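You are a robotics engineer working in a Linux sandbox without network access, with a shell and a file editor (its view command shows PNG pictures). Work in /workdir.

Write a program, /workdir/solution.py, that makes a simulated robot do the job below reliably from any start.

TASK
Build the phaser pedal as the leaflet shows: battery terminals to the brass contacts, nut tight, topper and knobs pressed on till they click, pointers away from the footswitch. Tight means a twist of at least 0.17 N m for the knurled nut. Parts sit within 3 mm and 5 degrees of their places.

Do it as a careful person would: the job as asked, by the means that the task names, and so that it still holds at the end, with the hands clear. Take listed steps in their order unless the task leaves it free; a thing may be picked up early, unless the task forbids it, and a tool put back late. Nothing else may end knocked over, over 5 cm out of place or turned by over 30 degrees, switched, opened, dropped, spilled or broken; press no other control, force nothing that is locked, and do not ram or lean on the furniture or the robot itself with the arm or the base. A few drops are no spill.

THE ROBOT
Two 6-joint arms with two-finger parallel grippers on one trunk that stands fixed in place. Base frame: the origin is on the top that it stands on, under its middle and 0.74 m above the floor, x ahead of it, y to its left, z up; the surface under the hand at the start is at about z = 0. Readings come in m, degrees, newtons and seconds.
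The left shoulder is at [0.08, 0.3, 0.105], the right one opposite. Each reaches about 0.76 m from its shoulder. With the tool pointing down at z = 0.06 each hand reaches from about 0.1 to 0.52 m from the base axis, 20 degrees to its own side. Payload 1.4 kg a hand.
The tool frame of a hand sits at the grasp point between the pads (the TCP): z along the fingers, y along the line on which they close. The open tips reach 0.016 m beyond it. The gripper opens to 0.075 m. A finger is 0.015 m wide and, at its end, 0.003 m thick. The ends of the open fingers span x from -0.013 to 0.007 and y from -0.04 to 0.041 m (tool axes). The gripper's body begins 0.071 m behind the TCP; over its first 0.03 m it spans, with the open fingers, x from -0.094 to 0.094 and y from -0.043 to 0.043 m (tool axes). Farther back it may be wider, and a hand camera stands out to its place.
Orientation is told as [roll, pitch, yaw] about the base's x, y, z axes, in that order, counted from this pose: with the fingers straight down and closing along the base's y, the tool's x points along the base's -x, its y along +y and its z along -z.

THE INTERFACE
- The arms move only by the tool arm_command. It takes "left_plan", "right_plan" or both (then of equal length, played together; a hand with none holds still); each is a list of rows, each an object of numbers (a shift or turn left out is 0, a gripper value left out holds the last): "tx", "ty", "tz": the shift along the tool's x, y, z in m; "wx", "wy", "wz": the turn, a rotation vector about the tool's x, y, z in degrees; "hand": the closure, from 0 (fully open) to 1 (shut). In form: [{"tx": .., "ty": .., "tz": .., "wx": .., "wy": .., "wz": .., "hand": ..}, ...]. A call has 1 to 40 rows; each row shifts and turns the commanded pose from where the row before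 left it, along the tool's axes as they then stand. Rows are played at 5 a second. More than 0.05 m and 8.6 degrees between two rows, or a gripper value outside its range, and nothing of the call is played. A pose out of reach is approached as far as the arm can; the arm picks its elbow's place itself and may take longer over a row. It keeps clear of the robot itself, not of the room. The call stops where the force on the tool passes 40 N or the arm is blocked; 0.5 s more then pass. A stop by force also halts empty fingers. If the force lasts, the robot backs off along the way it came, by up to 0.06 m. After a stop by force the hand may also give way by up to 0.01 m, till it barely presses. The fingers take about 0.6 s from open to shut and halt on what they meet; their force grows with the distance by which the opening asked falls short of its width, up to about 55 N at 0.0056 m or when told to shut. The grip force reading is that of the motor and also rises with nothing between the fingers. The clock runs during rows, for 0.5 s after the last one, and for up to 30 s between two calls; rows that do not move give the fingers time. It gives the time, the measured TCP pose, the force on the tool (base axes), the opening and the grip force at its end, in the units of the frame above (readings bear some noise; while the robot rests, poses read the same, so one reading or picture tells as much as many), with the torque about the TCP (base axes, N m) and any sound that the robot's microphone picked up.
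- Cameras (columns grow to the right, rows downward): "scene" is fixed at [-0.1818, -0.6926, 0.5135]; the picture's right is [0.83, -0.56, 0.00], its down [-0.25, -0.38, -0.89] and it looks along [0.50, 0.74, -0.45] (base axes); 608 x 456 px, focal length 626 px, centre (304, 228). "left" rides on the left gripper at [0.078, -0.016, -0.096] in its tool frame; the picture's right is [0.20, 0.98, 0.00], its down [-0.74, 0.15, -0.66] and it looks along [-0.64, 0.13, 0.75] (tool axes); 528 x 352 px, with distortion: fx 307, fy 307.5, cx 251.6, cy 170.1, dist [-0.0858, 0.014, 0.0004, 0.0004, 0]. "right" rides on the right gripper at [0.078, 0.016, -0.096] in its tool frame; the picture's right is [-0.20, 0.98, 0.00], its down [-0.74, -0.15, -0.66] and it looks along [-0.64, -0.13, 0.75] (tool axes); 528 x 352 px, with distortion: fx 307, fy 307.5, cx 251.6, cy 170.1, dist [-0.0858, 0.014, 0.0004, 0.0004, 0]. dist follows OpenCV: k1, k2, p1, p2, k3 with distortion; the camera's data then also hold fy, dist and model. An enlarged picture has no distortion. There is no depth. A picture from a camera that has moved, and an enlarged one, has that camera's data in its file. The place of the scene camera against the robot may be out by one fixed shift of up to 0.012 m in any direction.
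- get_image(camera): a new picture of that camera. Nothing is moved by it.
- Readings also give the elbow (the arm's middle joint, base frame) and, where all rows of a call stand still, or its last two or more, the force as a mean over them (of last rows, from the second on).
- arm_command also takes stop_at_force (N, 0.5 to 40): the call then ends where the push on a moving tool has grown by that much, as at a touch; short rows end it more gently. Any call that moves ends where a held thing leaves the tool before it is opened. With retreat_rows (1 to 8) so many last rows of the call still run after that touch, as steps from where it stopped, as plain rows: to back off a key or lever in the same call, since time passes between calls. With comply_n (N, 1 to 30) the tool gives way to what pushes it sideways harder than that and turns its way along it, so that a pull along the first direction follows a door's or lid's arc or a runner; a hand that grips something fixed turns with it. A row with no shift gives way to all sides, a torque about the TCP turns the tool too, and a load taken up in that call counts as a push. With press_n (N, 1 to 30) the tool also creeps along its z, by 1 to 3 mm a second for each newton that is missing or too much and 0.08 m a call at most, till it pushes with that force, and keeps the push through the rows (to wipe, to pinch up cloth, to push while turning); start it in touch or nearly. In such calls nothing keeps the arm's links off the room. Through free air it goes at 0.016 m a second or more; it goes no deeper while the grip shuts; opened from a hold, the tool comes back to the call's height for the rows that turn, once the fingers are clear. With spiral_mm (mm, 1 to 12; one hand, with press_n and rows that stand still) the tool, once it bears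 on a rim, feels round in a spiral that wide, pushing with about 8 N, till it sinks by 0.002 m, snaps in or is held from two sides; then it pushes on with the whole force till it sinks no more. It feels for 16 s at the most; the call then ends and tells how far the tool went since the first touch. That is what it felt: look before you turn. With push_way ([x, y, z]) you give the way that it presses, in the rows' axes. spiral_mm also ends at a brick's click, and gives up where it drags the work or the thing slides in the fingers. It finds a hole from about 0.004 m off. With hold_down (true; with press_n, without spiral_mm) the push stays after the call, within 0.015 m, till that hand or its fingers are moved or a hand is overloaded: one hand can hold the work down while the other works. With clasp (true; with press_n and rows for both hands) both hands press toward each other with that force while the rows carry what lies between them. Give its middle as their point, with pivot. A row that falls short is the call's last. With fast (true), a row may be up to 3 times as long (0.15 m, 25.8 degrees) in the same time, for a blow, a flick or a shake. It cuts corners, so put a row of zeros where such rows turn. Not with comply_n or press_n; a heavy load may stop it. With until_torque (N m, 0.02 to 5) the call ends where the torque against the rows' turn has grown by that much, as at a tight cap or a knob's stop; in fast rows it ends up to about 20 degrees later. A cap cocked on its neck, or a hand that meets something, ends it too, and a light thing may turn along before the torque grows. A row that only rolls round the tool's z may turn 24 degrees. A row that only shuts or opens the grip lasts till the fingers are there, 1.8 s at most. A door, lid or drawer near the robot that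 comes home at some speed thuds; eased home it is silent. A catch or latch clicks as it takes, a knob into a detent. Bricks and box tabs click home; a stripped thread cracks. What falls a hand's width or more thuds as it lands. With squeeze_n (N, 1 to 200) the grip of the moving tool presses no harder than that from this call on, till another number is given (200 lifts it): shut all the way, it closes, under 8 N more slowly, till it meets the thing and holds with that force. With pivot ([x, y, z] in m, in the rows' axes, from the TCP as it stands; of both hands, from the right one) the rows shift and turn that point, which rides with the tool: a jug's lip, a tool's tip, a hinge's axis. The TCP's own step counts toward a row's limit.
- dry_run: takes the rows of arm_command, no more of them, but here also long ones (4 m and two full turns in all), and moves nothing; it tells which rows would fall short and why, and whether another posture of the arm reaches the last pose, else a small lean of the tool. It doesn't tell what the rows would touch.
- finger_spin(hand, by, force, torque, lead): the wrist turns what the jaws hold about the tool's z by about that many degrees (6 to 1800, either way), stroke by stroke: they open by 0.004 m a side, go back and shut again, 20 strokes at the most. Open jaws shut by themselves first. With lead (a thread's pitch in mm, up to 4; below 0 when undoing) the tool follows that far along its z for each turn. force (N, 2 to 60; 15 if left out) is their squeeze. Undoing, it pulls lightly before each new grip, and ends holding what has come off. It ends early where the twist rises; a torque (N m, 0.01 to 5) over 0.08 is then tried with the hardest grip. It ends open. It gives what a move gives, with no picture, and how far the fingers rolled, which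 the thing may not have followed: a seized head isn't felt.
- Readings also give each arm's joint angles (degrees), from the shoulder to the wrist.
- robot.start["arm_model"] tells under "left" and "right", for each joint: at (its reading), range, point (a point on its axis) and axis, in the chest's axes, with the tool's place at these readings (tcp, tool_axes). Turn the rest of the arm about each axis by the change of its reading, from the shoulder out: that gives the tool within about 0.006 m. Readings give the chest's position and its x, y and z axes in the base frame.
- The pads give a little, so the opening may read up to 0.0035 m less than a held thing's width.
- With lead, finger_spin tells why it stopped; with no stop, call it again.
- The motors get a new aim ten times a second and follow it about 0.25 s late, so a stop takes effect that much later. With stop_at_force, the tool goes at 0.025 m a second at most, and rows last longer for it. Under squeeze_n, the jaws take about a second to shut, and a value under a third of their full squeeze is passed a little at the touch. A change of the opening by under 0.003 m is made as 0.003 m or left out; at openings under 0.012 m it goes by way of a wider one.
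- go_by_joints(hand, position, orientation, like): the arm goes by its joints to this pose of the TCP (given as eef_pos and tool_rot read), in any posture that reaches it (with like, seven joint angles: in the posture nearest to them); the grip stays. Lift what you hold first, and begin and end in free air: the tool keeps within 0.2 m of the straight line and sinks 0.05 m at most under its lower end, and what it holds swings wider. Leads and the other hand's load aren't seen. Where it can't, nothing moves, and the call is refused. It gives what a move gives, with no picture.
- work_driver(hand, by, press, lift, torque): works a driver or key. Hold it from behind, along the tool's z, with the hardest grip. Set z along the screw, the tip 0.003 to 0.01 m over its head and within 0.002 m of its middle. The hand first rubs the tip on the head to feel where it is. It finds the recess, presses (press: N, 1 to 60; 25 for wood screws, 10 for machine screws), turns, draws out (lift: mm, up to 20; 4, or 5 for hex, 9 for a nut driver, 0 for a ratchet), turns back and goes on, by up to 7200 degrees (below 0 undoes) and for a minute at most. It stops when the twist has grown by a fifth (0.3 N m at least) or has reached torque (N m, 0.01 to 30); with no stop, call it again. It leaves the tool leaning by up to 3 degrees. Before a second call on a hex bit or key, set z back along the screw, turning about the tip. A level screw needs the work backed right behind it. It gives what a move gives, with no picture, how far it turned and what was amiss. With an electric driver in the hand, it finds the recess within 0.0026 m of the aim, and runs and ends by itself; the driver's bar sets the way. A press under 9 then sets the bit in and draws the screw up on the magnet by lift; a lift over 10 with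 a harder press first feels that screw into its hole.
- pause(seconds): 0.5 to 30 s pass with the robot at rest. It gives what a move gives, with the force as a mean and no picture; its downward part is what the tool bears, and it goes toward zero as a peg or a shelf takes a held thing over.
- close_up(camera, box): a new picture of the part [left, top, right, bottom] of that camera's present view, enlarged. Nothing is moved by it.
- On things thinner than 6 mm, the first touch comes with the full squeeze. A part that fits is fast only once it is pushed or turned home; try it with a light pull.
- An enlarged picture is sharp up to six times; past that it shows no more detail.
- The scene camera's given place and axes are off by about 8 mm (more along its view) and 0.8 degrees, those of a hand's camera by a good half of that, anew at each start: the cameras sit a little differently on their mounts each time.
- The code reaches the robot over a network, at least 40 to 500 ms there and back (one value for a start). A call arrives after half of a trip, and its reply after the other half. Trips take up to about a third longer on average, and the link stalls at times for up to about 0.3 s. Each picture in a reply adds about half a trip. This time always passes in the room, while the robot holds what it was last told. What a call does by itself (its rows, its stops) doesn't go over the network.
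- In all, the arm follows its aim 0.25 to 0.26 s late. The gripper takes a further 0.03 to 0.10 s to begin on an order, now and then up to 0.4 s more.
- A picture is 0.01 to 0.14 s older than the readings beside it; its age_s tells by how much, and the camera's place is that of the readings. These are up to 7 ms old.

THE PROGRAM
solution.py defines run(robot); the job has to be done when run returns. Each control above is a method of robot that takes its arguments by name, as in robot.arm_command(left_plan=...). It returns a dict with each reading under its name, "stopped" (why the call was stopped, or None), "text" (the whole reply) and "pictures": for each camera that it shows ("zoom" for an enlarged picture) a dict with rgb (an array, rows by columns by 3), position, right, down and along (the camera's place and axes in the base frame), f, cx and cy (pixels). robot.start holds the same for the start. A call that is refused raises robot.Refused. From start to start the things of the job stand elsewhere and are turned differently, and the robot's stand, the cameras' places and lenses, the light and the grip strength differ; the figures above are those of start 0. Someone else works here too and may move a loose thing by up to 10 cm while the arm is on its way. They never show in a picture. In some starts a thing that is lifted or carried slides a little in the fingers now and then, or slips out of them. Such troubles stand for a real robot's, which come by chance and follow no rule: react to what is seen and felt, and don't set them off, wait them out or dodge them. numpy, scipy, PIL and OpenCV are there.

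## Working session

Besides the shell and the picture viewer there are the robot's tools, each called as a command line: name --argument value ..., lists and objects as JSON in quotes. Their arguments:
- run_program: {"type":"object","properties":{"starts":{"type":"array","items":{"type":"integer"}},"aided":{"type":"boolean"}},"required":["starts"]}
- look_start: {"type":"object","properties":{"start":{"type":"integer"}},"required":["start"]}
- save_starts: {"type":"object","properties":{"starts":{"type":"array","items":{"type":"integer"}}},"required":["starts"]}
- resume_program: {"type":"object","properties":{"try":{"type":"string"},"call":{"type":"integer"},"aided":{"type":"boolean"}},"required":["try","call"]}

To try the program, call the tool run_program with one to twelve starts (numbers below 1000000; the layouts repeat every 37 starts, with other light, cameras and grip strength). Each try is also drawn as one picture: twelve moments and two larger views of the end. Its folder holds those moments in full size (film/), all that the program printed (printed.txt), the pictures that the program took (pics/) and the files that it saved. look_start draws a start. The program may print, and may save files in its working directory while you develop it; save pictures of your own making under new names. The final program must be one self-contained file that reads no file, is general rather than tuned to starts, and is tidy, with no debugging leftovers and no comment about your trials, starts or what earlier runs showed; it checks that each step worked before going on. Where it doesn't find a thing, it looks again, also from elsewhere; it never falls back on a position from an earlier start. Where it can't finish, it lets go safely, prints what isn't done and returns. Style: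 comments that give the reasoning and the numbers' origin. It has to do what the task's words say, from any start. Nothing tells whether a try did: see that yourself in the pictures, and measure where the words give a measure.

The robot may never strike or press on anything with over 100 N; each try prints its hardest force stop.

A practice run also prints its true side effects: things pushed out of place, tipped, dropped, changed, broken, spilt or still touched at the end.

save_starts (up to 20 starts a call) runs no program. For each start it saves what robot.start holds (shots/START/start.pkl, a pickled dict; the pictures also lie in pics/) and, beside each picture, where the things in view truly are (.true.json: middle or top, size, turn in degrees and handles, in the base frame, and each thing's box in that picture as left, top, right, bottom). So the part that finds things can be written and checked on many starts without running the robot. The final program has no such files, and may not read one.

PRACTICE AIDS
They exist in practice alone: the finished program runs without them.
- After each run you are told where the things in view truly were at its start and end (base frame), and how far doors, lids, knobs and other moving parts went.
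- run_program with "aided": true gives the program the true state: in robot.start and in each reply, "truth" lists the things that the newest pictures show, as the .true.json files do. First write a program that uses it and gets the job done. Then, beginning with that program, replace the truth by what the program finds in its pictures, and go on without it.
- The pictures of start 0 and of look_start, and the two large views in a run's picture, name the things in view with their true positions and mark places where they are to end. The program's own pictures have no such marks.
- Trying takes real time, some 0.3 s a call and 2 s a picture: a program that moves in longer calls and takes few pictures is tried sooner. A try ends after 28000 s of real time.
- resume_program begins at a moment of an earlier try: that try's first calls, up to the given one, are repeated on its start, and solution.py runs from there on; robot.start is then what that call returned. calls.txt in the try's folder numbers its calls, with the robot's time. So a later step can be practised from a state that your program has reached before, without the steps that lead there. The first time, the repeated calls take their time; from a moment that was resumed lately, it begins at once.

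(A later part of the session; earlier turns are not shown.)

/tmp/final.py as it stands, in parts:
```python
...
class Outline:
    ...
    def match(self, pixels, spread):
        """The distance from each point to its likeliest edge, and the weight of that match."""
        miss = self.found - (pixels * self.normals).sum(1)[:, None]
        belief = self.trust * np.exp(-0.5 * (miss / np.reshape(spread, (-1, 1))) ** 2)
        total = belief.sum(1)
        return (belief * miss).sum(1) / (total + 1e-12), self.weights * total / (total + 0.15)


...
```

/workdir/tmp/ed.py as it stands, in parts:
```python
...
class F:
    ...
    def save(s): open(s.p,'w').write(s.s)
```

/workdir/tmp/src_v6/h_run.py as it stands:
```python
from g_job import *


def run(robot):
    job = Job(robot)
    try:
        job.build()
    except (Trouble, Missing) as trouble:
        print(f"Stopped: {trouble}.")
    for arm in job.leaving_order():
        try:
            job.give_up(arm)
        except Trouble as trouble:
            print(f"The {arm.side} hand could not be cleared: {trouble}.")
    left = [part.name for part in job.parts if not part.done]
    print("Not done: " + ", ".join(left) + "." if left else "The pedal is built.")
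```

run_program --starts '[32,33,34,35,36,348,349,350,351,352,353,354]'

```text
start 32: the program ran to its end; ended at 587 s after 510 calls; force stops 0; side effects: none; picture: runs/058_start32/film.png
truly, at the start (base frame, m): pedal base middle [0.245, -0.021, 0.034], turned -95.0 degrees; pedal jack middle [0.228, 0.279, 0.016], turned -92.0 degrees; pedal jack middle [0.283, 0.277, 0.016], turned -92.0 degrees; block battery middle [0.344, 0.234, 0.015], turned -92.0 degrees; phaser circuit board middle [0.245, 0.208, 0.032], turned -92.0 degrees; pedal shell middle [0.289, -0.157, 0.027], turned -84.0 degrees; knurled nut middle [0.235, -0.221, 0.011], turned 6.0 degrees; teal band t-shirt middle [0.513, -0.271, 0.032], its own corners (two of the hem, then the upper outer ends) [[0.434, -0.275, 0.001], [0.506, -0.267, 0.001], [0.562, -0.369, 0.001], [0.458, -0.194, 0.001]], the middle of its top edge [0.597, -0.293, 0.005], 21% lying open; pedal electronics board middle [0.286, 0.236, 0.008], turned -92.0 degrees; pedal hardware board middle [0.293, -0.197, 0.005], turned -84.0 degrees; pedal leaflet middle [0.594, 0.294, 0.133], turned -89.0 degrees
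truly, at the end (base frame, m): pedal base middle [0.245, -0.021, 0.034], turned -95.0 degrees; pedal jack middle [0.271, -0.042, 0.017], turned -95.0 degrees; pedal jack middle [0.274, -0.006, 0.017], turned 85.0 degrees; block battery middle [0.226, -0.02, 0.016], turned -95.0 degrees; pedal shell middle [0.244, -0.022, 0.028], turned -95.0 degrees; knurled nut middle [0.196, -0.017, 0.053], turned -29.0 degrees; footswitch topper middle [0.196, -0.017, 0.066], turned 10.0 degrees; pointer knob middle [0.291, -0.012, 0.059], turned -94.0 degrees; pointer knob middle [0.289, -0.04, 0.059], turned -94.0 degrees; pointer knob middle [0.263, -0.023, 0.059], turned -95.0 degrees; pedal electronics board middle [0.286, 0.236, 0.008], turned -92.0 degrees; pedal hardware board middle [0.293, -0.197, 0.005], turned -84.0 degrees; teal band t-shirt middle [0.513, -0.271, 0.032], its own corners (two of the hem, then the upper outer ends) [[0.434, -0.275, 0.001], [0.506, -0.267, 0.001], [0.562, -0.369, 0.001], [0.458, -0.194, 0.001]], the middle of its top edge [0.597, -0.293, 0.005], 21% lying open; pedal leaflet middle [0.594, 0.294, 0.133], turned -89.0 degrees
truly, parts that move: heated propagator warmth selector turns from 0 (shut) to 150 (open) degrees: 0 at the start, 0 to 0 on the way, 0 at the end
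The pedal is built.

start 33: the program ran to its end; ended at 753 s after 537 calls; force stops 0; side effects: none; picture: runs/058_start33/film.png
truly, at the start (base frame, m): pedal base middle [0.219, -0.005, 0.034], turned -114.0 degrees; pedal jack middle [0.193, 0.276, 0.016], turned -96.0 degrees; pedal jack middle [0.248, 0.27, 0.016], turned -96.0 degrees; block battery middle [0.306, 0.223, 0.015], turned -96.0 degrees; phaser circuit board middle [0.205, 0.204, 0.032], turned -96.0 degrees; pedal shell middle [0.24, -0.152, 0.027], turned -89.0 degrees; footswitch topper middle [0.213, -0.254, 0.013], turned 1.0 degrees; pointer knob middle [0.242, -0.21, 0.015], turned -89.0 degrees; pointer knob middle [0.273, -0.253, 0.015], turned -89.0 degrees; pointer knob middle [0.302, -0.208, 0.015], turned -89.0 degrees; teal band t-shirt middle [0.463, -0.271, 0.032], its own corners (two of the hem, then the upper outer ends) [[0.384, -0.275, 0.001], [0.456, -0.267, 0.001], [0.512, -0.369, 0.001], [0.408, -0.194, 0.001]], the middle of its top edge [0.547, -0.293, 0.005], 21% lying open; pedal leaflet middle [0.539, 0.295, 0.133], turned -88.0 degrees; pedal electronics board middle [0.248, 0.229, 0.008], turned -96.0 degrees; pedal hardware board middle [0.241, -0.192, 0.005], turned -89.0 degrees
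truly, at the end (base frame, m): pedal base middle [0.219, -0.007, 0.034], turned -113.0 degrees; pedal jack middle [0.237, -0.034, 0.017], turned -113.0 degrees; pedal jack middle [0.251, -0.001, 0.017], turned 67.0 degrees; pedal shell middle [0.218, -0.007, 0.028], turned -113.0 degrees; knurled nut middle [0.173, 0.012, 0.053], turned -48.0 degrees; footswitch topper middle [0.173, 0.012, 0.066], turned -23.0 degrees; pointer knob middle [0.266, -0.012, 0.059], turned -112.0 degrees; pointer knob middle [0.255, -0.037, 0.059], turned -112.0 degrees; pointer knob middle [0.236, -0.014, 0.059], turned -112.0 degrees; pedal electronics board middle [0.248, 0.229, 0.008], turned -96.0 degrees; pedal hardware board middle [0.241, -0.192, 0.005], turned -89.0 degrees; teal band t-shirt middle [0.463, -0.271, 0.032], its own corners (two of the hem, then the upper outer ends) [[0.384, -0.275, 0.001], [0.456, -0.267, 0.001], [0.512, -0.369, 0.001], [0.408, -0.194, 0.001]], the middle of its top edge [0.547, -0.293, 0.005], 21% lying open; pedal leaflet middle [0.539, 0.295, 0.133], turned -88.0 degrees
The pedal is built.

start 34: the program ran to its end; ended at 495 s after 521 calls; force stops 0; side effects: none; picture: runs/058_start34/film.png
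truly, at the start (base frame, m): pedal base middle [0.23, -0.044, 0.034], turned -71.0 degrees; pedal jack middle [0.236, 0.216, 0.016], turned -82.0 degrees; pedal jack middle [0.291, 0.223, 0.016], turned -82.0 degrees; block battery middle [0.358, 0.191, 0.015], turned -82.0 degrees; phaser circuit board middle [0.265, 0.148, 0.032], turned -82.0 degrees; pedal shell middle [0.293, -0.207, 0.027], turned -93.0 degrees; knurled nut middle [0.23, -0.262, 0.011], turned -3.0 degrees; footswitch topper middle [0.258, -0.308, 0.013], turned -3.0 degrees; pointer knob middle [0.35, -0.268, 0.015], turned -93.0 degrees; teal band t-shirt middle [0.513, -0.321, 0.032], its own corners (two of the hem, then the upper outer ends) [[0.434, -0.325, 0.001], [0.506, -0.317, 0.001], [0.562, -0.419, 0.001], [0.458, -0.244, 0.001]], the middle of its top edge [0.597, -0.343, 0.005], 21% lying open; pedal hardware board middle [0.291, -0.247, 0.005], turned -93.0 degrees; pedal electronics board middle [0.301, 0.184, 0.008], turned -82.0 degrees; pedal leaflet middle [0.594, 0.241, 0.133], turned -90.0 degrees
truly, at the end (base frame, m): pedal base middle [0.23, -0.045, 0.034], turned -70.0 degrees; pedal jack middle [0.262, -0.053, 0.017], turned -70.0 degrees; pedal jack middle [0.25, -0.019, 0.017], turned 110.0 degrees; block battery middle [0.213, -0.054, 0.016], turned -70.0 degrees; pedal shell middle [0.23, -0.046, 0.028], turned -70.0 degrees; knurled nut middle [0.184, -0.062, 0.053], turned -2.0 degrees; footswitch topper middle [0.184, -0.062, 0.066], turned 20.0 degrees; pointer knob middle [0.268, -0.016, 0.059], turned -69.0 degrees; pointer knob middle [0.278, -0.043, 0.059], turned -68.0 degrees; pointer knob middle [0.248, -0.039, 0.059], turned -69.0 degrees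; pedal hardware board middle [0.291, -0.247, 0.005], turned -93.0 degrees; pedal electronics board middle [0.301, 0.184, 0.008], turned -82.0 degrees; teal band t-shirt middle [0.513, -0.321, 0.032], its own corners (two of the hem, then the upper outer ends) [[0.434, -0.325, 0.001], [0.506, -0.317, 0.001], [0.562, -0.419, 0.001], [0.458, -0.244, 0.001]], the middle of its top edge [0.597, -0.343, 0.005], 21% lying open; pedal leaflet middle [0.594, 0.241, 0.133], turned -90.0 degrees
truly, parts that move: heated propagator warmth selector turns from 0 (shut) to 150 (open) degrees: 0 at the start, 0 to 0 on the way, 0 at the end
Trying again: the topper is no longer where it was.
The pedal is built.

start 35: the program ran to its end; ended at 651 s after 505 calls; force stops 0; side effects: none; picture: runs/058_start35/film.png
truly, at the start (base frame, m): pedal base middle [0.244, -0.049, 0.034], turned -60.0 degrees; pedal jack middle [0.238, 0.229, 0.016], turned -101.0 degrees; pedal jack middle [0.292, 0.218, 0.016], turned -101.0 degrees; block battery middle [0.345, 0.165, 0.015], turned -101.0 degrees; phaser circuit board middle [0.243, 0.155, 0.032], turned -101.0 degrees; pedal shell middle [0.29, -0.195, 0.027], turned -90.0 degrees; knurled nut middle [0.23, -0.253, 0.011], turned 0.0 degrees; footswitch topper middle [0.26, -0.297, 0.013], turned 0.0 degrees; pointer knob middle [0.29, -0.253, 0.015], turned -90.0 degrees; pointer knob middle [0.32, -0.297, 0.015], turned -90.0 degrees; pointer knob middle [0.35, -0.253, 0.015], turned -90.0 degrees; teal band t-shirt middle [0.513, -0.321, 0.032], its own corners (two of the hem, then the upper outer ends) [[0.434, -0.325, 0.001], [0.506, -0.317, 0.001], [0.562, -0.419, 0.001], [0.458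, -0.244, 0.001]], the middle of its top edge [0.597, -0.343, 0.005], 21% lying open; pedal leaflet middle [0.562, 0.257, 0.133], turned -87.0 degrees; pedal hardware board middle [0.29, -0.235, 0.005], turned -90.0 degrees; pedal electronics board middle [0.289, 0.177, 0.008], turned -101.0 degrees; toaster browning dial middle [0.422, 0.7, 0.178], turned to 100.0 degrees (shut 0.0, open 250.0)
truly, at the end (base frame, m): pedal base middle [0.243, -0.051, 0.034], turned -60.0 degrees; pedal jack middle [0.277, -0.052, 0.017], turned -60.0 degrees; pedal jack middle [0.258, -0.021, 0.017], turned 121.0 degrees; pedal shell middle [0.243, -0.051, 0.028], turned -60.0 degrees; knurled nut middle [0.201, -0.076, 0.053], turned 8.0 degrees; footswitch topper middle [0.201, -0.076, 0.066], turned 30.0 degrees; pointer knob middle [0.275, -0.016, 0.059], turned -59.0 degrees; pointer knob middle [0.289, -0.04, 0.059], turned -59.0 degrees; pointer knob middle [0.259, -0.042, 0.059], turned -59.0 degrees; pedal hardware board middle [0.29, -0.235, 0.005], turned -90.0 degrees; pedal electronics board middle [0.289, 0.177, 0.008], turned -101.0 degrees; teal band t-shirt middle [0.513, -0.321, 0.032], its own corners (two of the hem, then the upper outer ends) [[0.434, -0.325, 0.001], [0.506, -0.317, 0.001], [0.562, -0.419, 0.001], [0.458, -0.244, 0.001]], the middle of its top edge [0.597, -0.343, 0.005], 21% lying open; pedal leaflet middle [0.562, 0.257, 0.133], turned -87.0 degrees
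truly, parts that move: toaster browning dial turns from 0 (shut) to 250 (open) degrees: 100 at the start, 100 to 100 on the way, 100 at the end
The pedal is built.

start 36: the program ran to its end; ended at 718 s after 547 calls; force stops 0; side effects: none; picture: runs/058_start36/film.png
truly, at the start (base frame, m): pedal base middle [0.259, -0.061, 0.034], turned -68.0 degrees; pedal jack middle [0.242, 0.228, 0.016], turned -100.0 degrees; pedal jack middle [0.296, 0.218, 0.016], turned -100.0 degrees; block battery middle [0.351, 0.167, 0.015], turned -100.0 degrees; phaser circuit board middle [0.249, 0.154, 0.032], turned -100.0 degrees; pedal shell middle [0.288, -0.19, 0.027], turned -88.0 degrees; knurled nut middle [0.23, -0.249, 0.011], turned 2.0 degrees; footswitch topper middle [0.261, -0.292, 0.013], turned 2.0 degrees; pointer knob middle [0.29, -0.248, 0.015], turned -88.0 degrees; pointer knob middle [0.321, -0.291, 0.015], turned -88.0 degrees; pointer knob middle [0.35, -0.246, 0.015], turned -88.0 degrees; teal band t-shirt middle [0.513, -0.321, 0.032], its own corners (two of the hem, then the upper outer ends) [[0.434, -0.325, 0.001], [0.506, -0.317, 0.001], [0.562, -0.419, 0.001], [0.458, -0.244, 0.001]], the middle of its top edge [0.597, -0.343, 0.005], 21% lying open; pedal hardware board middle [0.289, -0.23, 0.005], turned -88.0 degrees; pedal leaflet middle [0.574, 0.258, 0.133], turned -89.0 degrees; pedal electronics board middle [0.294, 0.177, 0.008], turned -100.0 degrees; kitchen scale middle [0.28, 0.7, 0.149], turned -90.0 degrees
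truly, at the end (base frame, m): pedal base middle [0.258, -0.062, 0.034], turned -68.0 degrees; pedal jack middle [0.291, -0.068, 0.017], turned -68.0 degrees; pedal jack middle [0.277, -0.035, 0.017], turned 112.0 degrees; block battery middle [0.241, -0.069, 0.016], turned -68.0 degrees; pedal shell middle [0.259, -0.062, 0.028], turned -68.0 degrees; knurled nut middle [0.213, -0.08, 0.053], turned -18.0 degrees; footswitch topper middle [0.213, -0.08, 0.066], turned 21.0 degrees; pointer knob middle [0.296, -0.032, 0.059], turned -68.0 degrees; pointer knob middle [0.306, -0.058, 0.059], turned -68.0 degrees; pointer knob middle [0.276, -0.055, 0.059], turned -68.0 degrees; pedal hardware board middle [0.289, -0.23, 0.005], turned -88.0 degrees; pedal electronics board middle [0.294, 0.177, 0.008], turned -100.0 degrees; teal band t-shirt middle [0.513, -0.321, 0.032], its own corners (two of the hem, then the upper outer ends) [[0.434, -0.325, 0.001], [0.506, -0.317, 0.001], [0.562, -0.419, 0.001], [0.458, -0.244, 0.001]], the middle of its top edge [0.597, -0.343, 0.005], 21% lying open; pedal leaflet middle [0.574, 0.258, 0.133], turned -89.0 degrees
The pedal is built.

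start 348: the program ran to its end; ended at 549 s after 550 calls; force stops 0; side effects: none; picture: runs/058_start348/film.png
truly, at the start (base frame, m): pedal base middle [0.244, -0.015, 0.034], turned -90.0 degrees; pedal jack middle [0.238, 0.272, 0.016], turned -94.0 degrees; pedal jack middle [0.293, 0.268, 0.016], turned -94.0 degrees; block battery middle [0.353, 0.222, 0.015], turned -94.0 degrees; phaser circuit board middle [0.253, 0.2, 0.032], turned -94.0 degrees; pedal shell middle [0.288, -0.16, 0.027], turned -86.0 degrees; knurled nut middle [0.231, -0.221, 0.011], turned 4.0 degrees; footswitch topper middle [0.264, -0.263, 0.013], turned 4.0 degrees; pointer knob middle [0.291, -0.217, 0.015], turned -86.0 degrees; pointer knob middle [0.324, -0.259, 0.015], turned -86.0 degrees; pointer knob middle [0.351, -0.214, 0.015], turned -86.0 degrees; teal band t-shirt middle [0.513, -0.271, 0.032], its own corners (two of the hem, then the upper outer ends) [[0.434, -0.275, 0.001], [0.506, -0.267, 0.001], [0.562, -0.369, 0.001], [0.458, -0.194, 0.001]], the middle of its top edge [0.597, -0.293, 0.005], 21% lying open; pedal electronics board middle [0.295, 0.227, 0.008], turned -94.0 degrees; pedal leaflet middle [0.579, 0.302, 0.133], turned -92.0 degrees; pedal hardware board middle [0.29, -0.199, 0.005], turned -86.0 degrees; heated propagator lamp switch middle [0.18, -0.664, 0.145], turned to -0.0 degrees (shut 0.0, open 48.0)
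truly, at the end (base frame, m): pedal base middle [0.244, -0.015, 0.034], turned -90.0 degrees; pedal jack middle [0.272, -0.033, 0.017], turned -90.0 degrees; pedal jack middle [0.272, 0.003, 0.017], turned 90.0 degrees; block battery middle [0.225, -0.016, 0.016], turned -90.0 degrees; pedal shell middle [0.243, -0.016, 0.028], turned -90.0 degrees; knurled nut middle [0.195, -0.016, 0.053], turned -27.0 degrees; footswitch topper middle [0.195, -0.016, 0.066], turned 0.0 degrees; pointer knob middle [0.29, -0.001, 0.059], turned -89.0 degrees; pointer knob middle [0.29, -0.029, 0.059], turned -89.0 degrees; pointer knob middle [0.263, -0.016, 0.059], turned -89.0 degrees; pedal hardware board middle [0.29, -0.199, 0.005], turned -86.0 degrees; pedal electronics board middle [0.295, 0.227, 0.008], turned -94.0 degrees; teal band t-shirt middle [0.513, -0.271, 0.032], its own corners (two of the hem, then the upper outer ends) [[0.434, -0.275, 0.001], [0.506, -0.267, 0.001], [0.562, -0.369, 0.001], [0.458, -0.194, 0.001]], the middle of its top edge [0.597, -0.293, 0.005], 21% lying open; pedal leaflet middle [0.579, 0.302, 0.133], turned -92.0 degrees; cress seedling middle [-0.1, -0.57, 0.173], turned 80.0 degrees
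truly, parts that move: heated propagator lamp switch turns from 0 (shut) to 48 (open) degrees: -0 at the start, -0 to -0 on the way, -0 at the end
Trying again: the battery slipped out of the fingers.
The pedal is built.

start 349: the program ran to its end; ended at 516 s after 493 calls; force stops 0; side effects: none; picture: runs/058_start349/film.png
truly, at the start (base frame, m): pedal base middle [0.302, -0.027, 0.034], turned -81.0 degrees; pedal jack middle [0.23, 0.274, 0.016], turned -89.0 degrees; pedal jack middle [0.285, 0.275, 0.016], turned -89.0 degrees; block battery middle [0.349, 0.235, 0.015], turned -89.0 degrees; phaser circuit board middle [0.251, 0.204, 0.032], turned -89.0 degrees; pedal shell middle [0.3, -0.146, 0.027], turned -92.0 degrees; knurled nut middle [0.238, -0.201, 0.011], turned -2.0 degrees; footswitch topper middle [0.266, -0.247, 0.013], turned -2.0 degrees; pointer knob middle [0.298, -0.204, 0.015], turned -92.0 degrees; pointer knob middle [0.326, -0.249, 0.015], turned -92.0 degrees; pointer knob middle [0.358, -0.207, 0.015], turned -92.0 degrees; teal band t-shirt middle [0.513, -0.271, 0.032], its own corners (two of the hem, then the upper outer ends) [[0.434, -0.275, 0.001], [0.506, -0.267, 0.001], [0.562, -0.369, 0.001], [0.458, -0.194, 0.001]], the middle of its top edge [0.597, -0.293, 0.005], 21% lying open; pedal electronics board middle [0.291, 0.234, 0.008], turned -89.0 degrees; pedal leaflet middle [0.573, 0.29, 0.133], turned -90.0 degrees; pedal hardware board middle [0.299, -0.186, 0.005], turned -92.0 degrees
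truly, at the end (base frame, m): pedal base middle [0.301, -0.026, 0.034], turned -81.0 degrees; pedal jack middle [0.332, -0.04, 0.017], turned -82.0 degrees; pedal jack middle [0.326, -0.004, 0.017], turned 99.0 degrees; block battery middle [0.282, -0.029, 0.016], turned -81.0 degrees; pedal shell middle [0.301, -0.026, 0.028], turned -81.0 degrees; knurled nut middle [0.253, -0.034, 0.053], turned -30.0 degrees; footswitch topper middle [0.253, -0.034, 0.066], turned 8.0 degrees; pointer knob middle [0.344, -0.005, 0.059], turned -80.0 degrees; pointer knob middle [0.349, -0.033, 0.059], turned -81.0 degrees; pointer knob middle [0.32, -0.024, 0.059], turned -80.0 degrees; pedal electronics board middle [0.291, 0.234, 0.008], turned -89.0 degrees; pedal hardware board middle [0.299, -0.186, 0.005], turned -92.0 degrees; teal band t-shirt middle [0.513, -0.271, 0.032], its own corners (two of the hem, then the upper outer ends) [[0.434, -0.275, 0.001], [0.506, -0.267, 0.001], [0.562, -0.369, 0.001], [0.458, -0.194, 0.001]], the middle of its top edge [0.597, -0.293, 0.005], 21% lying open; pedal leaflet middle [0.573, 0.29, 0.133], turned -90.0 degrees
The pedal is built.

start 350: the program ran to its end; ended at 527 s after 547 calls; force stops 0; side effects: none; picture: runs/058_start350/film.png
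truly, at the start (base frame, m): pedal base middle [0.281, -0.06, 0.034], turned -98.0 degrees; pedal jack middle [0.244, 0.228, 0.016], turned -82.0 degrees; pedal jack middle [0.298, 0.236, 0.016], turned -82.0 degrees; block battery middle [0.366, 0.204, 0.015], turned -82.0 degrees; phaser circuit board middle [0.273, 0.161, 0.032], turned -82.0 degrees; pedal shell middle [0.29, -0.195, 0.027], turned -90.0 degrees; footswitch topper middle [0.26, -0.297, 0.013], turned 0.0 degrees; pointer knob middle [0.29, -0.253, 0.015], turned -90.0 degrees; pointer knob middle [0.32, -0.297, 0.015], turned -90.0 degrees; pointer knob middle [0.35, -0.253, 0.015], turned -90.0 degrees; teal band t-shirt middle [0.513, -0.321, 0.032], its own corners (two of the hem, then the upper outer ends) [[0.434, -0.325, 0.001], [0.506, -0.317, 0.001], [0.562, -0.419, 0.001], [0.458, -0.244, 0.001]], the middle of its top edge [0.597, -0.343, 0.005], 21% lying open; pedal hardware board middle [0.29, -0.235, 0.005], turned -90.0 degrees; pedal electronics board middle [0.308, 0.196, 0.008], turned -82.0 degrees; pedal leaflet middle [0.586, 0.24, 0.133], turned -90.0 degrees; kitchen scale middle [0.28, 0.7, 0.149], turned -90.0 degrees
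truly, at the end (base frame, m): pedal base middle [0.281, -0.06, 0.034], turned -98.0 degrees; pedal jack middle [0.305, -0.082, 0.017], turned -98.0 degrees; pedal jack middle [0.311, -0.047, 0.017], turned 82.0 degrees; block battery middle [0.262, -0.059, 0.016], turned -98.0 degrees; pedal shell middle [0.281, -0.061, 0.028], turned -98.0 degrees; knurled nut middle [0.232, -0.053, 0.053], turned -49.0 degrees; footswitch topper middle [0.232, -0.053, 0.066], turned -9.0 degrees; pointer knob middle [0.328, -0.053, 0.059], turned -97.0 degrees; pointer knob middle [0.324, -0.081, 0.059], turned -97.0 degrees; pointer knob middle [0.299, -0.063, 0.059], turned -97.0 degrees; pedal hardware board middle [0.29, -0.235, 0.005], turned -90.0 degrees; pedal electronics board middle [0.308, 0.196, 0.008], turned -82.0 degrees; teal band t-shirt middle [0.513, -0.321, 0.032], its own corners (two of the hem, then the upper outer ends) [[0.434, -0.325, 0.001], [0.506, -0.317, 0.001], [0.562, -0.419, 0.001], [0.458, -0.244, 0.001]], the middle of its top edge [0.597, -0.343, 0.005], 21% lying open; pedal leaflet middle [0.586, 0.24, 0.133], turned -90.0 degrees
Trying again: the nut is no longer where it was.
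The pedal is built.

start 351: the program ran to its end; ended at 537 s after 541 calls; force stops 0; side effects: none; picture: runs/058_start351/film.png
truly, at the start (base frame, m): pedal base middle [0.241, -0.018, 0.034], turned -109.0 degrees; pedal jack middle [0.184, 0.256, 0.016], turned -77.0 degrees; pedal jack middle [0.237, 0.268, 0.016], turned -77.0 degrees; block battery middle [0.308, 0.242, 0.015], turned -77.0 degrees; phaser circuit board middle [0.219, 0.191, 0.032], turned -77.0 degrees; pedal shell middle [0.247, -0.151, 0.027], turned -96.0 degrees; knurled nut middle [0.181, -0.202, 0.011], turned -6.0 degrees; footswitch topper middle [0.206, -0.249, 0.013], turned -6.0 degrees; pointer knob middle [0.24, -0.209, 0.015], turned -96.0 degrees; pointer knob middle [0.265, -0.256, 0.015], turned -96.0 degrees; pointer knob middle [0.3, -0.216, 0.015], turned -96.0 degrees; teal band t-shirt middle [0.463, -0.271, 0.032], its own corners (two of the hem, then the upper outer ends) [[0.384, -0.275, 0.001], [0.456, -0.267, 0.001], [0.512, -0.369, 0.001], [0.408, -0.194, 0.001]], the middle of its top edge [0.547, -0.293, 0.005], 21% lying open; pedal leaflet middle [0.52, 0.296, 0.133], turned -92.0 degrees; pedal electronics board middle [0.251, 0.229, 0.008], turned -77.0 degrees; pedal hardware board middle [0.242, -0.191, 0.005], turned -96.0 degrees
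truly, at the end (base frame, m): pedal base middle [0.241, -0.018, 0.034], turned -109.0 degrees; pedal jack middle [0.261, -0.045, 0.017], turned -109.0 degrees; pedal jack middle [0.273, -0.01, 0.017], turned 71.0 degrees; phaser circuit board middle [0.271, -0.029, 0.044], turned -110.0 degrees; pedal shell middle [0.24, -0.018, 0.028], turned -110.0 degrees; knurled nut middle [0.194, -0.002, 0.053], turned -43.0 degrees; footswitch topper middle [0.194, -0.002, 0.066], turned -24.0 degrees; pointer knob middle [0.289, -0.021, 0.059], turned -109.0 degrees; pointer knob middle [0.279, -0.047, 0.059], turned -109.0 degrees; pointer knob middle [0.259, -0.024, 0.059], turned -110.0 degrees; pedal hardware board middle [0.243, -0.19, 0.005], turned -97.0 degrees; pedal electronics board middle [0.251, 0.229, 0.008], turned -77.0 degrees; teal band t-shirt middle [0.463, -0.271, 0.032], its own corners (two of the hem, then the upper outer ends) [[0.384, -0.275, 0.001], [0.456, -0.267, 0.001], [0.512, -0.369, 0.001], [0.408, -0.194, 0.001]], the middle of its top edge [0.547, -0.293, 0.005], 21% lying open; pedal leaflet middle [0.52, 0.296, 0.133], turned -92.0 degrees
The pedal is built.

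start 352: the program ran to its end; ended at 496 s after 490 calls; force stops 0; side effects: none; picture: runs/058_start352/film.png
truly, at the start (base frame, m): pedal base middle [0.277, -0.031, 0.034], turned -90.0 degrees; pedal jack middle [0.241, 0.287, 0.016], turned -102.0 degrees; pedal jack middle [0.295, 0.275, 0.016], turned -102.0 degrees; block battery middle [0.348, 0.222, 0.015], turned -102.0 degrees; phaser circuit board middle [0.245, 0.213, 0.032], turned -102.0 degrees; pedal shell middle [0.304, -0.146, 0.027], turned -95.0 degrees; knurled nut middle [0.238, -0.198, 0.011], turned -5.0 degrees; footswitch topper middle [0.264, -0.245, 0.013], turned -5.0 degrees; pointer knob middle [0.358, -0.21, 0.015], turned -95.0 degrees; teal band t-shirt middle [0.513, -0.271, 0.032], its own corners (two of the hem, then the upper outer ends) [[0.434, -0.275, 0.001], [0.506, -0.267, 0.001], [0.562, -0.369, 0.001], [0.458, -0.194, 0.001]], the middle of its top edge [0.597, -0.293, 0.005], 21% lying open; pedal electronics board middle [0.291, 0.234, 0.008], turned -102.0 degrees; pedal leaflet middle [0.58, 0.291, 0.133], turned -89.0 degrees; pedal hardware board middle [0.3, -0.186, 0.005], turned -95.0 degrees
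truly, at the end (base frame, m): pedal base middle [0.277, -0.03, 0.034], turned -91.0 degrees; pedal jack middle [0.304, -0.049, 0.017], turned -91.0 degrees; pedal jack middle [0.305, -0.013, 0.017], turned 89.0 degrees; block battery middle [0.258, -0.03, 0.016], turned -91.0 degrees; pedal shell middle [0.277, -0.031, 0.028], turned -91.0 degrees; knurled nut middle [0.228, -0.03, 0.053], turned -26.0 degrees; footswitch topper middle [0.228, -0.03, 0.066], turned -2.0 degrees; pointer knob middle [0.322, -0.017, 0.059], turned -90.0 degrees; pointer knob middle [0.322, -0.045, 0.059], turned -92.0 degrees; pointer knob middle [0.295, -0.031, 0.059], turned -91.0 degrees; pedal electronics board middle [0.291, 0.234, 0.008], turned -102.0 degrees; pedal hardware board middle [0.3, -0.186, 0.005], turned -95.0 degrees; teal band t-shirt middle [0.513, -0.271, 0.032], its own corners (two of the hem, then the upper outer ends) [[0.434, -0.275, 0.001], [0.506, -0.267, 0.001], [0.562, -0.369, 0.001], [0.458, -0.194, 0.001]], the middle of its top edge [0.597, -0.293, 0.005], 21% lying open; pedal leaflet middle [0.58, 0.291, 0.133], turned -89.0 degrees
The pedal is built.

start 353: the program ran to its end; ended at 697 s after 468 calls; force stops 0; side effects: none; picture: runs/058_start353/film.png
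truly, at the start (base frame, m): pedal base middle [0.249, -0.037, 0.034], turned -86.0 degrees; pedal jack middle [0.23, 0.281, 0.016], turned -90.0 degrees; pedal jack middle [0.285, 0.281, 0.016], turned -90.0 degrees; block battery middle [0.348, 0.24, 0.015], turned -90.0 degrees; phaser circuit board middle [0.25, 0.21, 0.032], turned -90.0 degrees; pedal shell middle [0.299, -0.153, 0.027], turned -95.0 degrees; knurled nut middle [0.234, -0.205, 0.011], turned -5.0 degrees; footswitch topper middle [0.26, -0.252, 0.013], turned -5.0 degrees; pointer knob middle [0.294, -0.21, 0.015], turned -95.0 degrees; pointer knob middle [0.32, -0.257, 0.015], turned -95.0 degrees; pointer knob middle [0.354, -0.216, 0.015], turned -95.0 degrees; teal band t-shirt middle [0.513, -0.271, 0.032], its own corners (two of the hem, then the upper outer ends) [[0.434, -0.275, 0.001], [0.506, -0.267, 0.001], [0.562, -0.369, 0.001], [0.458, -0.194, 0.001]], the middle of its top edge [0.597, -0.293, 0.005], 21% lying open; pedal electronics board middle [0.29, 0.24, 0.008], turned -90.0 degrees; pedal leaflet middle [0.587, 0.309, 0.133], turned -93.0 degrees; pedal hardware board middle [0.296, -0.193, 0.005], turned -95.0 degrees
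truly, at the end (base frame, m): pedal base middle [0.249, -0.039, 0.034], turned -86.0 degrees; pedal jack middle [0.278, -0.055, 0.017], turned -86.0 degrees; pedal jack middle [0.275, -0.018, 0.017], turned 94.0 degrees; block battery middle [0.23, -0.041, 0.016], turned -85.0 degrees; pedal shell middle [0.248, -0.039, 0.028], turned -85.0 degrees; knurled nut middle [0.2, -0.042, 0.053], turned -22.0 degrees; footswitch topper middle [0.2, -0.042, 0.066], turned 4.0 degrees; pointer knob middle [0.293, -0.021, 0.059], turned -85.0 degrees; pointer knob middle [0.295, -0.049, 0.059], turned -85.0 degrees; pointer knob middle [0.267, -0.037, 0.059], turned -85.0 degrees; pedal electronics board middle [0.29, 0.24, 0.008], turned -90.0 degrees; pedal hardware board middle [0.296, -0.193, 0.005], turned -95.0 degrees; teal band t-shirt middle [0.513, -0.271, 0.032], its own corners (two of the hem, then the upper outer ends) [[0.434, -0.275, 0.001], [0.506, -0.267, 0.001], [0.562, -0.369, 0.001], [0.458, -0.194, 0.001]], the middle of its top edge [0.597, -0.293, 0.005], 21% lying open; pedal leaflet middle [0.587, 0.309, 0.133], turned -93.0 degrees
The pedal is built.

start 354: the program ran to its end; ended at 621 s after 499 calls; force stops 0; side effects: none; picture: runs/058_start354/film.png
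truly, at the start (base frame, m): pedal base middle [0.252, -0.027, 0.034], turned -87.0 degrees; pedal jack middle [0.251, 0.285, 0.016], turned -92.0 degrees; pedal jack middle [0.306, 0.283, 0.016], turned -92.0 degrees; block battery middle [0.367, 0.24, 0.015], turned -92.0 degrees; phaser circuit board middle [0.268, 0.214, 0.032], turned -92.0 degrees; pedal shell middle [0.29, -0.145, 0.027], turned -90.0 degrees; knurled nut middle [0.23, -0.203, 0.011], turned 0.0 degrees; footswitch topper middle [0.26, -0.247, 0.013], turned 0.0 degrees; teal band t-shirt middle [0.513, -0.271, 0.032], its own corners (two of the hem, then the upper outer ends) [[0.434, -0.275, 0.001], [0.506, -0.267, 0.001], [0.562, -0.369, 0.001], [0.458, -0.194, 0.001]], the middle of its top edge [0.597, -0.293, 0.005], 21% lying open; pedal electronics board middle [0.309, 0.242, 0.008], turned -92.0 degrees; pedal leaflet middle [0.586, 0.305, 0.133], turned -89.0 degrees; pedal hardware board middle [0.29, -0.185, 0.005], turned -90.0 degrees
truly, at the end (base frame, m): pedal base middle [0.251, -0.027, 0.034], turned -88.0 degrees; pedal jack middle [0.28, -0.044, 0.017], turned -88.0 degrees; pedal jack middle [0.278, -0.007, 0.017], turned 92.0 degrees; block battery middle [0.232, -0.028, 0.016], turned -88.0 degrees; pedal shell middle [0.251, -0.027, 0.028], turned -88.0 degrees; knurled nut middle [0.202, -0.029, 0.053], turned -21.0 degrees; footswitch topper middle [0.202, -0.029, 0.066], turned 2.0 degrees; pointer knob middle [0.296, -0.011, 0.059], turned -88.0 degrees; pointer knob middle [0.297, -0.039, 0.059], turned -87.0 degrees; pointer knob middle [0.269, -0.026, 0.059], turned -87.0 degrees; pedal electronics board middle [0.309, 0.242, 0.008], turned -92.0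 degrees; pedal hardware board middle [0.29, -0.185, 0.005], turned -90.0 degrees; teal band t-shirt middle [0.513, -0.271, 0.032], its own corners (two of the hem, then the upper outer ends) [[0.434, -0.275, 0.001], [0.506, -0.267, 0.001], [0.562, -0.369, 0.001], [0.458, -0.194, 0.001]], the middle of its top edge [0.597, -0.293, 0.005], 21% lying open; pedal leaflet middle [0.586, 0.305, 0.133], turned -89.0 degrees
truly, parts that move: heated propagator warmth selector turns from 0 (shut) to 150 (open) degrees: 0 at the start, 0 to 0 on the way, 0 at the end
The pedal is built.
```

```bash
cd /workdir && ls runs/058_start32 && for s in 32 33 34 35 36 348 349 350 351 352 353 354; do echo "== $s"; cat runs/058_start$s/printed.txt; done; sed -n 1,12p runs/058_start348/calls.txt | cut -c1-220
```

```text
calls.txt
film
film.png
pics
printed.txt
solution.py
== 32
The pedal is built.
== 33
The pedal is built.
== 34
Trying again: the topper is no longer where it was.
The pedal is built.
== 35
The pedal is built.
== 36
The pedal is built.
== 348
Trying again: the battery slipped out of the fingers.
The pedal is built.
== 349
The pedal is built.
== 350
Trying again: the nut is no longer where it was.
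The pedal is built.
== 351
The pedal is built.
== 352
The pedal is built.
== 353
The pedal is built.
== 354
The pedal is built.
1 3.0 s arm_command
2 3.1 s close_up
3 4.0 s close_up
4 6.5 s close_up
5 7.9 s close_up
6 10.2 s close_up
7 14.2 s arm_command
8 14.3 s close_up
9 15.1 s close_up
10 19.2 s arm_command
11 19.2 s close_up
12 22.5 s arm_command
```

View /workdir/runs/058_start348/film.png

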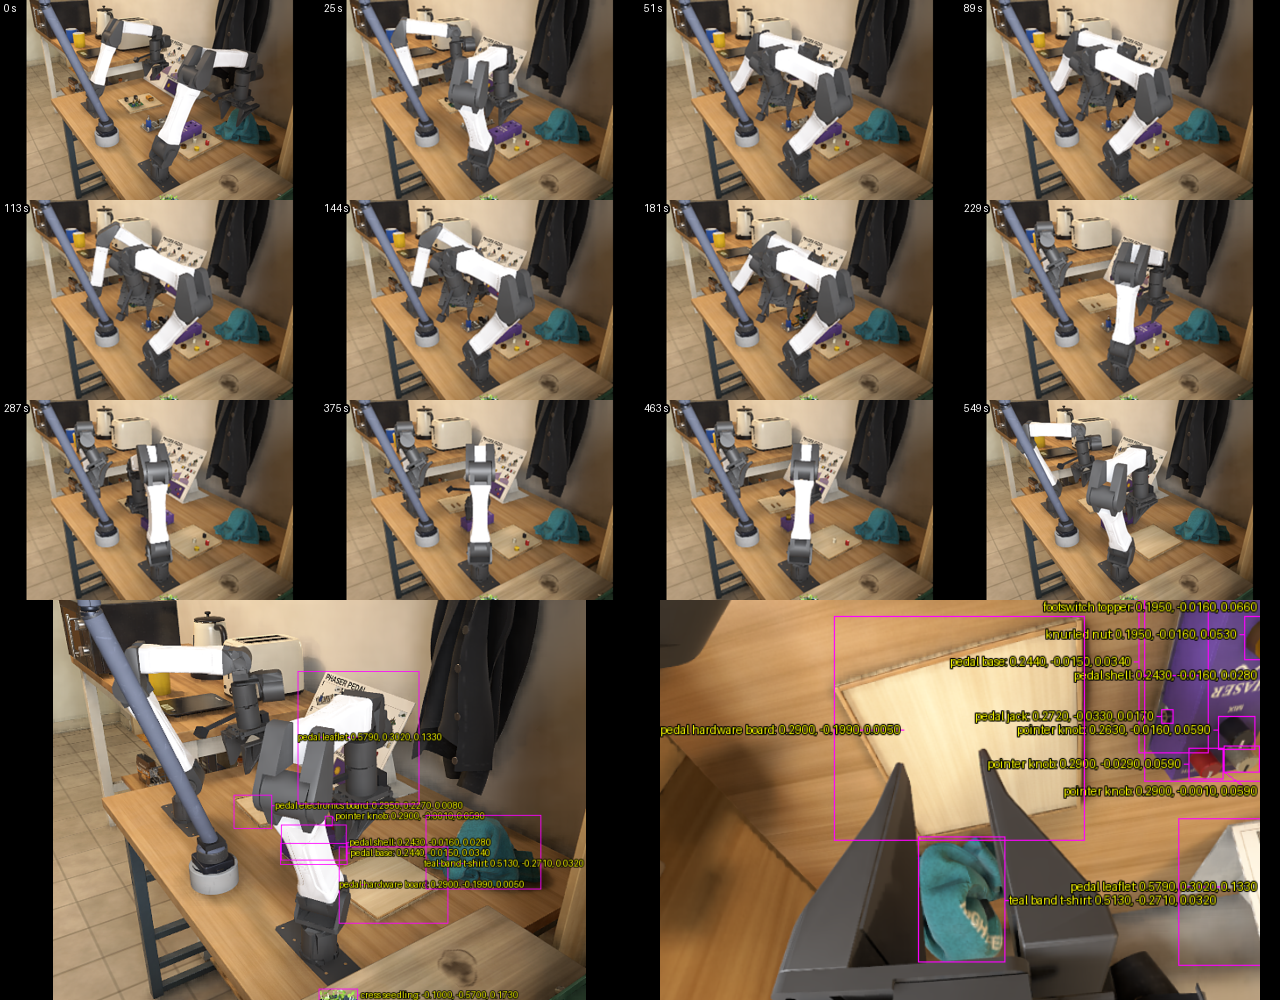

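View /workdir/runs/058_start35/film.png

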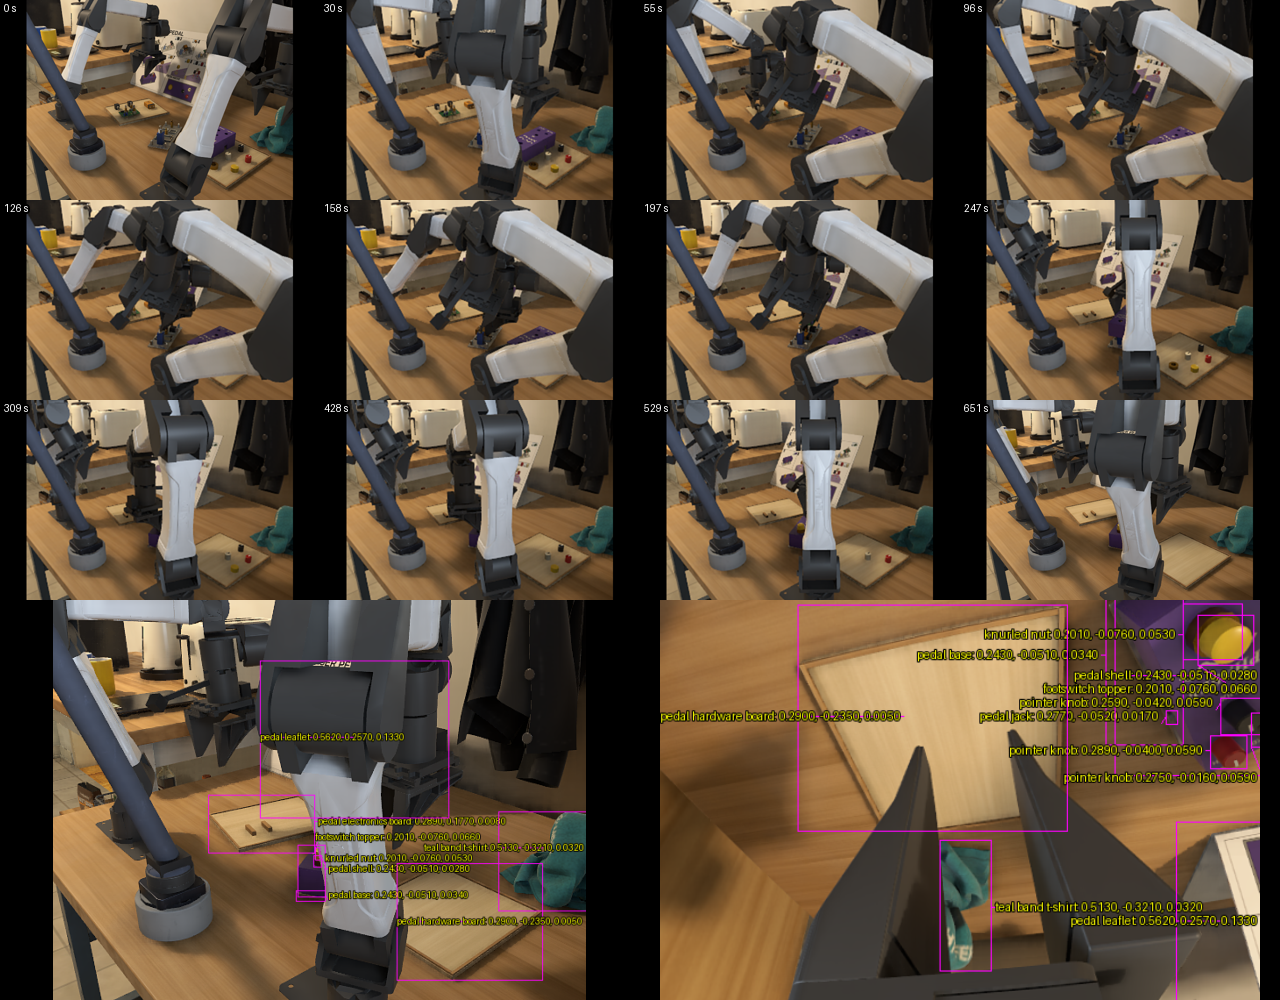

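```bash
cd /workdir && ls runs/058_start33/pics | head -20; ls runs/058_start33/pics | wc -l; ls runs/058_start33/film; grep -n "finger_spin\|pause\|get_image" runs/058_start33/calls.txt | head -40; cat src/h_run.py | sed -n 1,200p
```

```text
000_left.json
000_left.png
000_right.json
000_right.png
000_scene.json
000_scene.png
002_zoom.json
002_zoom.png
003_zoom.json
003_zoom.png
005_zoom.json
005_zoom.png
006_zoom.json
006_zoom.png
008_zoom.json
008_zoom.png
011_zoom.json
011_zoom.png
012_zoom.json
012_zoom.png
516
00_0s.png
01_36s.png
02_62s.png
03_97s.png
04_141s.png
05_180s.png
06_250s.png
07_309s.png
08_426s.png
09_586s.png
10_650s.png
11_753s.png
from g_job import *


def run(robot):
    job = Job(robot)
    try:
        job.build()
    except Exception as trouble:        # whatever has gone wrong, the hands are still to let go and draw back
        print(f"Stopped: {trouble}.")
    for arm in job.leaving_order():
        try:
            job.give_up(arm)
        except Trouble as trouble:
            print(f"The {arm.side} hand could not be cleared: {trouble}.")
    left = [part.name for part in job.parts if not part.done]
    print("Not done: " + ", ".join(left) + "." if left else "The pedal is built.")
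```

```bash
cd /workdir && cat > tmp/sheet.py <<'EOF'
import sys, os, re, json
from PIL import Image, ImageDraw
run, lo, hi, step = sys.argv[1], float(sys.argv[2]), float(sys.argv[3]), int(sys.argv[4])
d = f'/workdir/runs/{run}'
t = {}
for l in open(d + '/calls.txt'):
    m = re.match(r'(\d+) ([\d.]+) s (\w+)', l)
    if m: t[int(m[1])] = float(m[2])
names = sorted(n for n in os.listdir(d + '/pics') if n.endswith('.png'))
sel = [n for n in names if lo <= t.get(int(n[:3]), 0) <= hi][::step]
W, H, C = 260, 200, 6
sheet = Image.new('RGB', (W * C, H * ((len(sel) + C - 1) // C)))
for i, n in enumerate(sel):
    im = Image.open(f'{d}/pics/{n}').convert('RGB'); im.thumbnail((W, H))
    ImageDraw.Draw(im).text((2, 2), f'{n[:3]} {t.get(int(n[:3]), 0):.0f}s', fill=(255, 255, 0))
    sheet.paste(im, (i % C * W, i // C * H))
sheet.save(sys.argv[5]); print(len(sel))
EOF
python3 tmp/sheet.py 058_start33 150 270 2 tmp/s33.png; python3 tmp/sheet.py 058_start35 140 240 2 tmp/s35.png
python3 - <<'EOF'
from PIL import Image
ims=[Image.open(f'/workdir/runs/058_start{s}/pics/000_left.png').convert('RGB') for s in (32,33,34,35,36)]
ims+=[Image.open(f'/workdir/runs/058_start{s}/film/00_0s.png').convert('RGB').resize((528,396)) for s in (32,)]
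S=Image.new('RGB',(528*3,396*2))
for i,im in enumerate(ims): S.paste(im,(i%3*528,i//3*396))
S.save('/workdir/tmp/l.png')
EOF
```

```text
22
21
```

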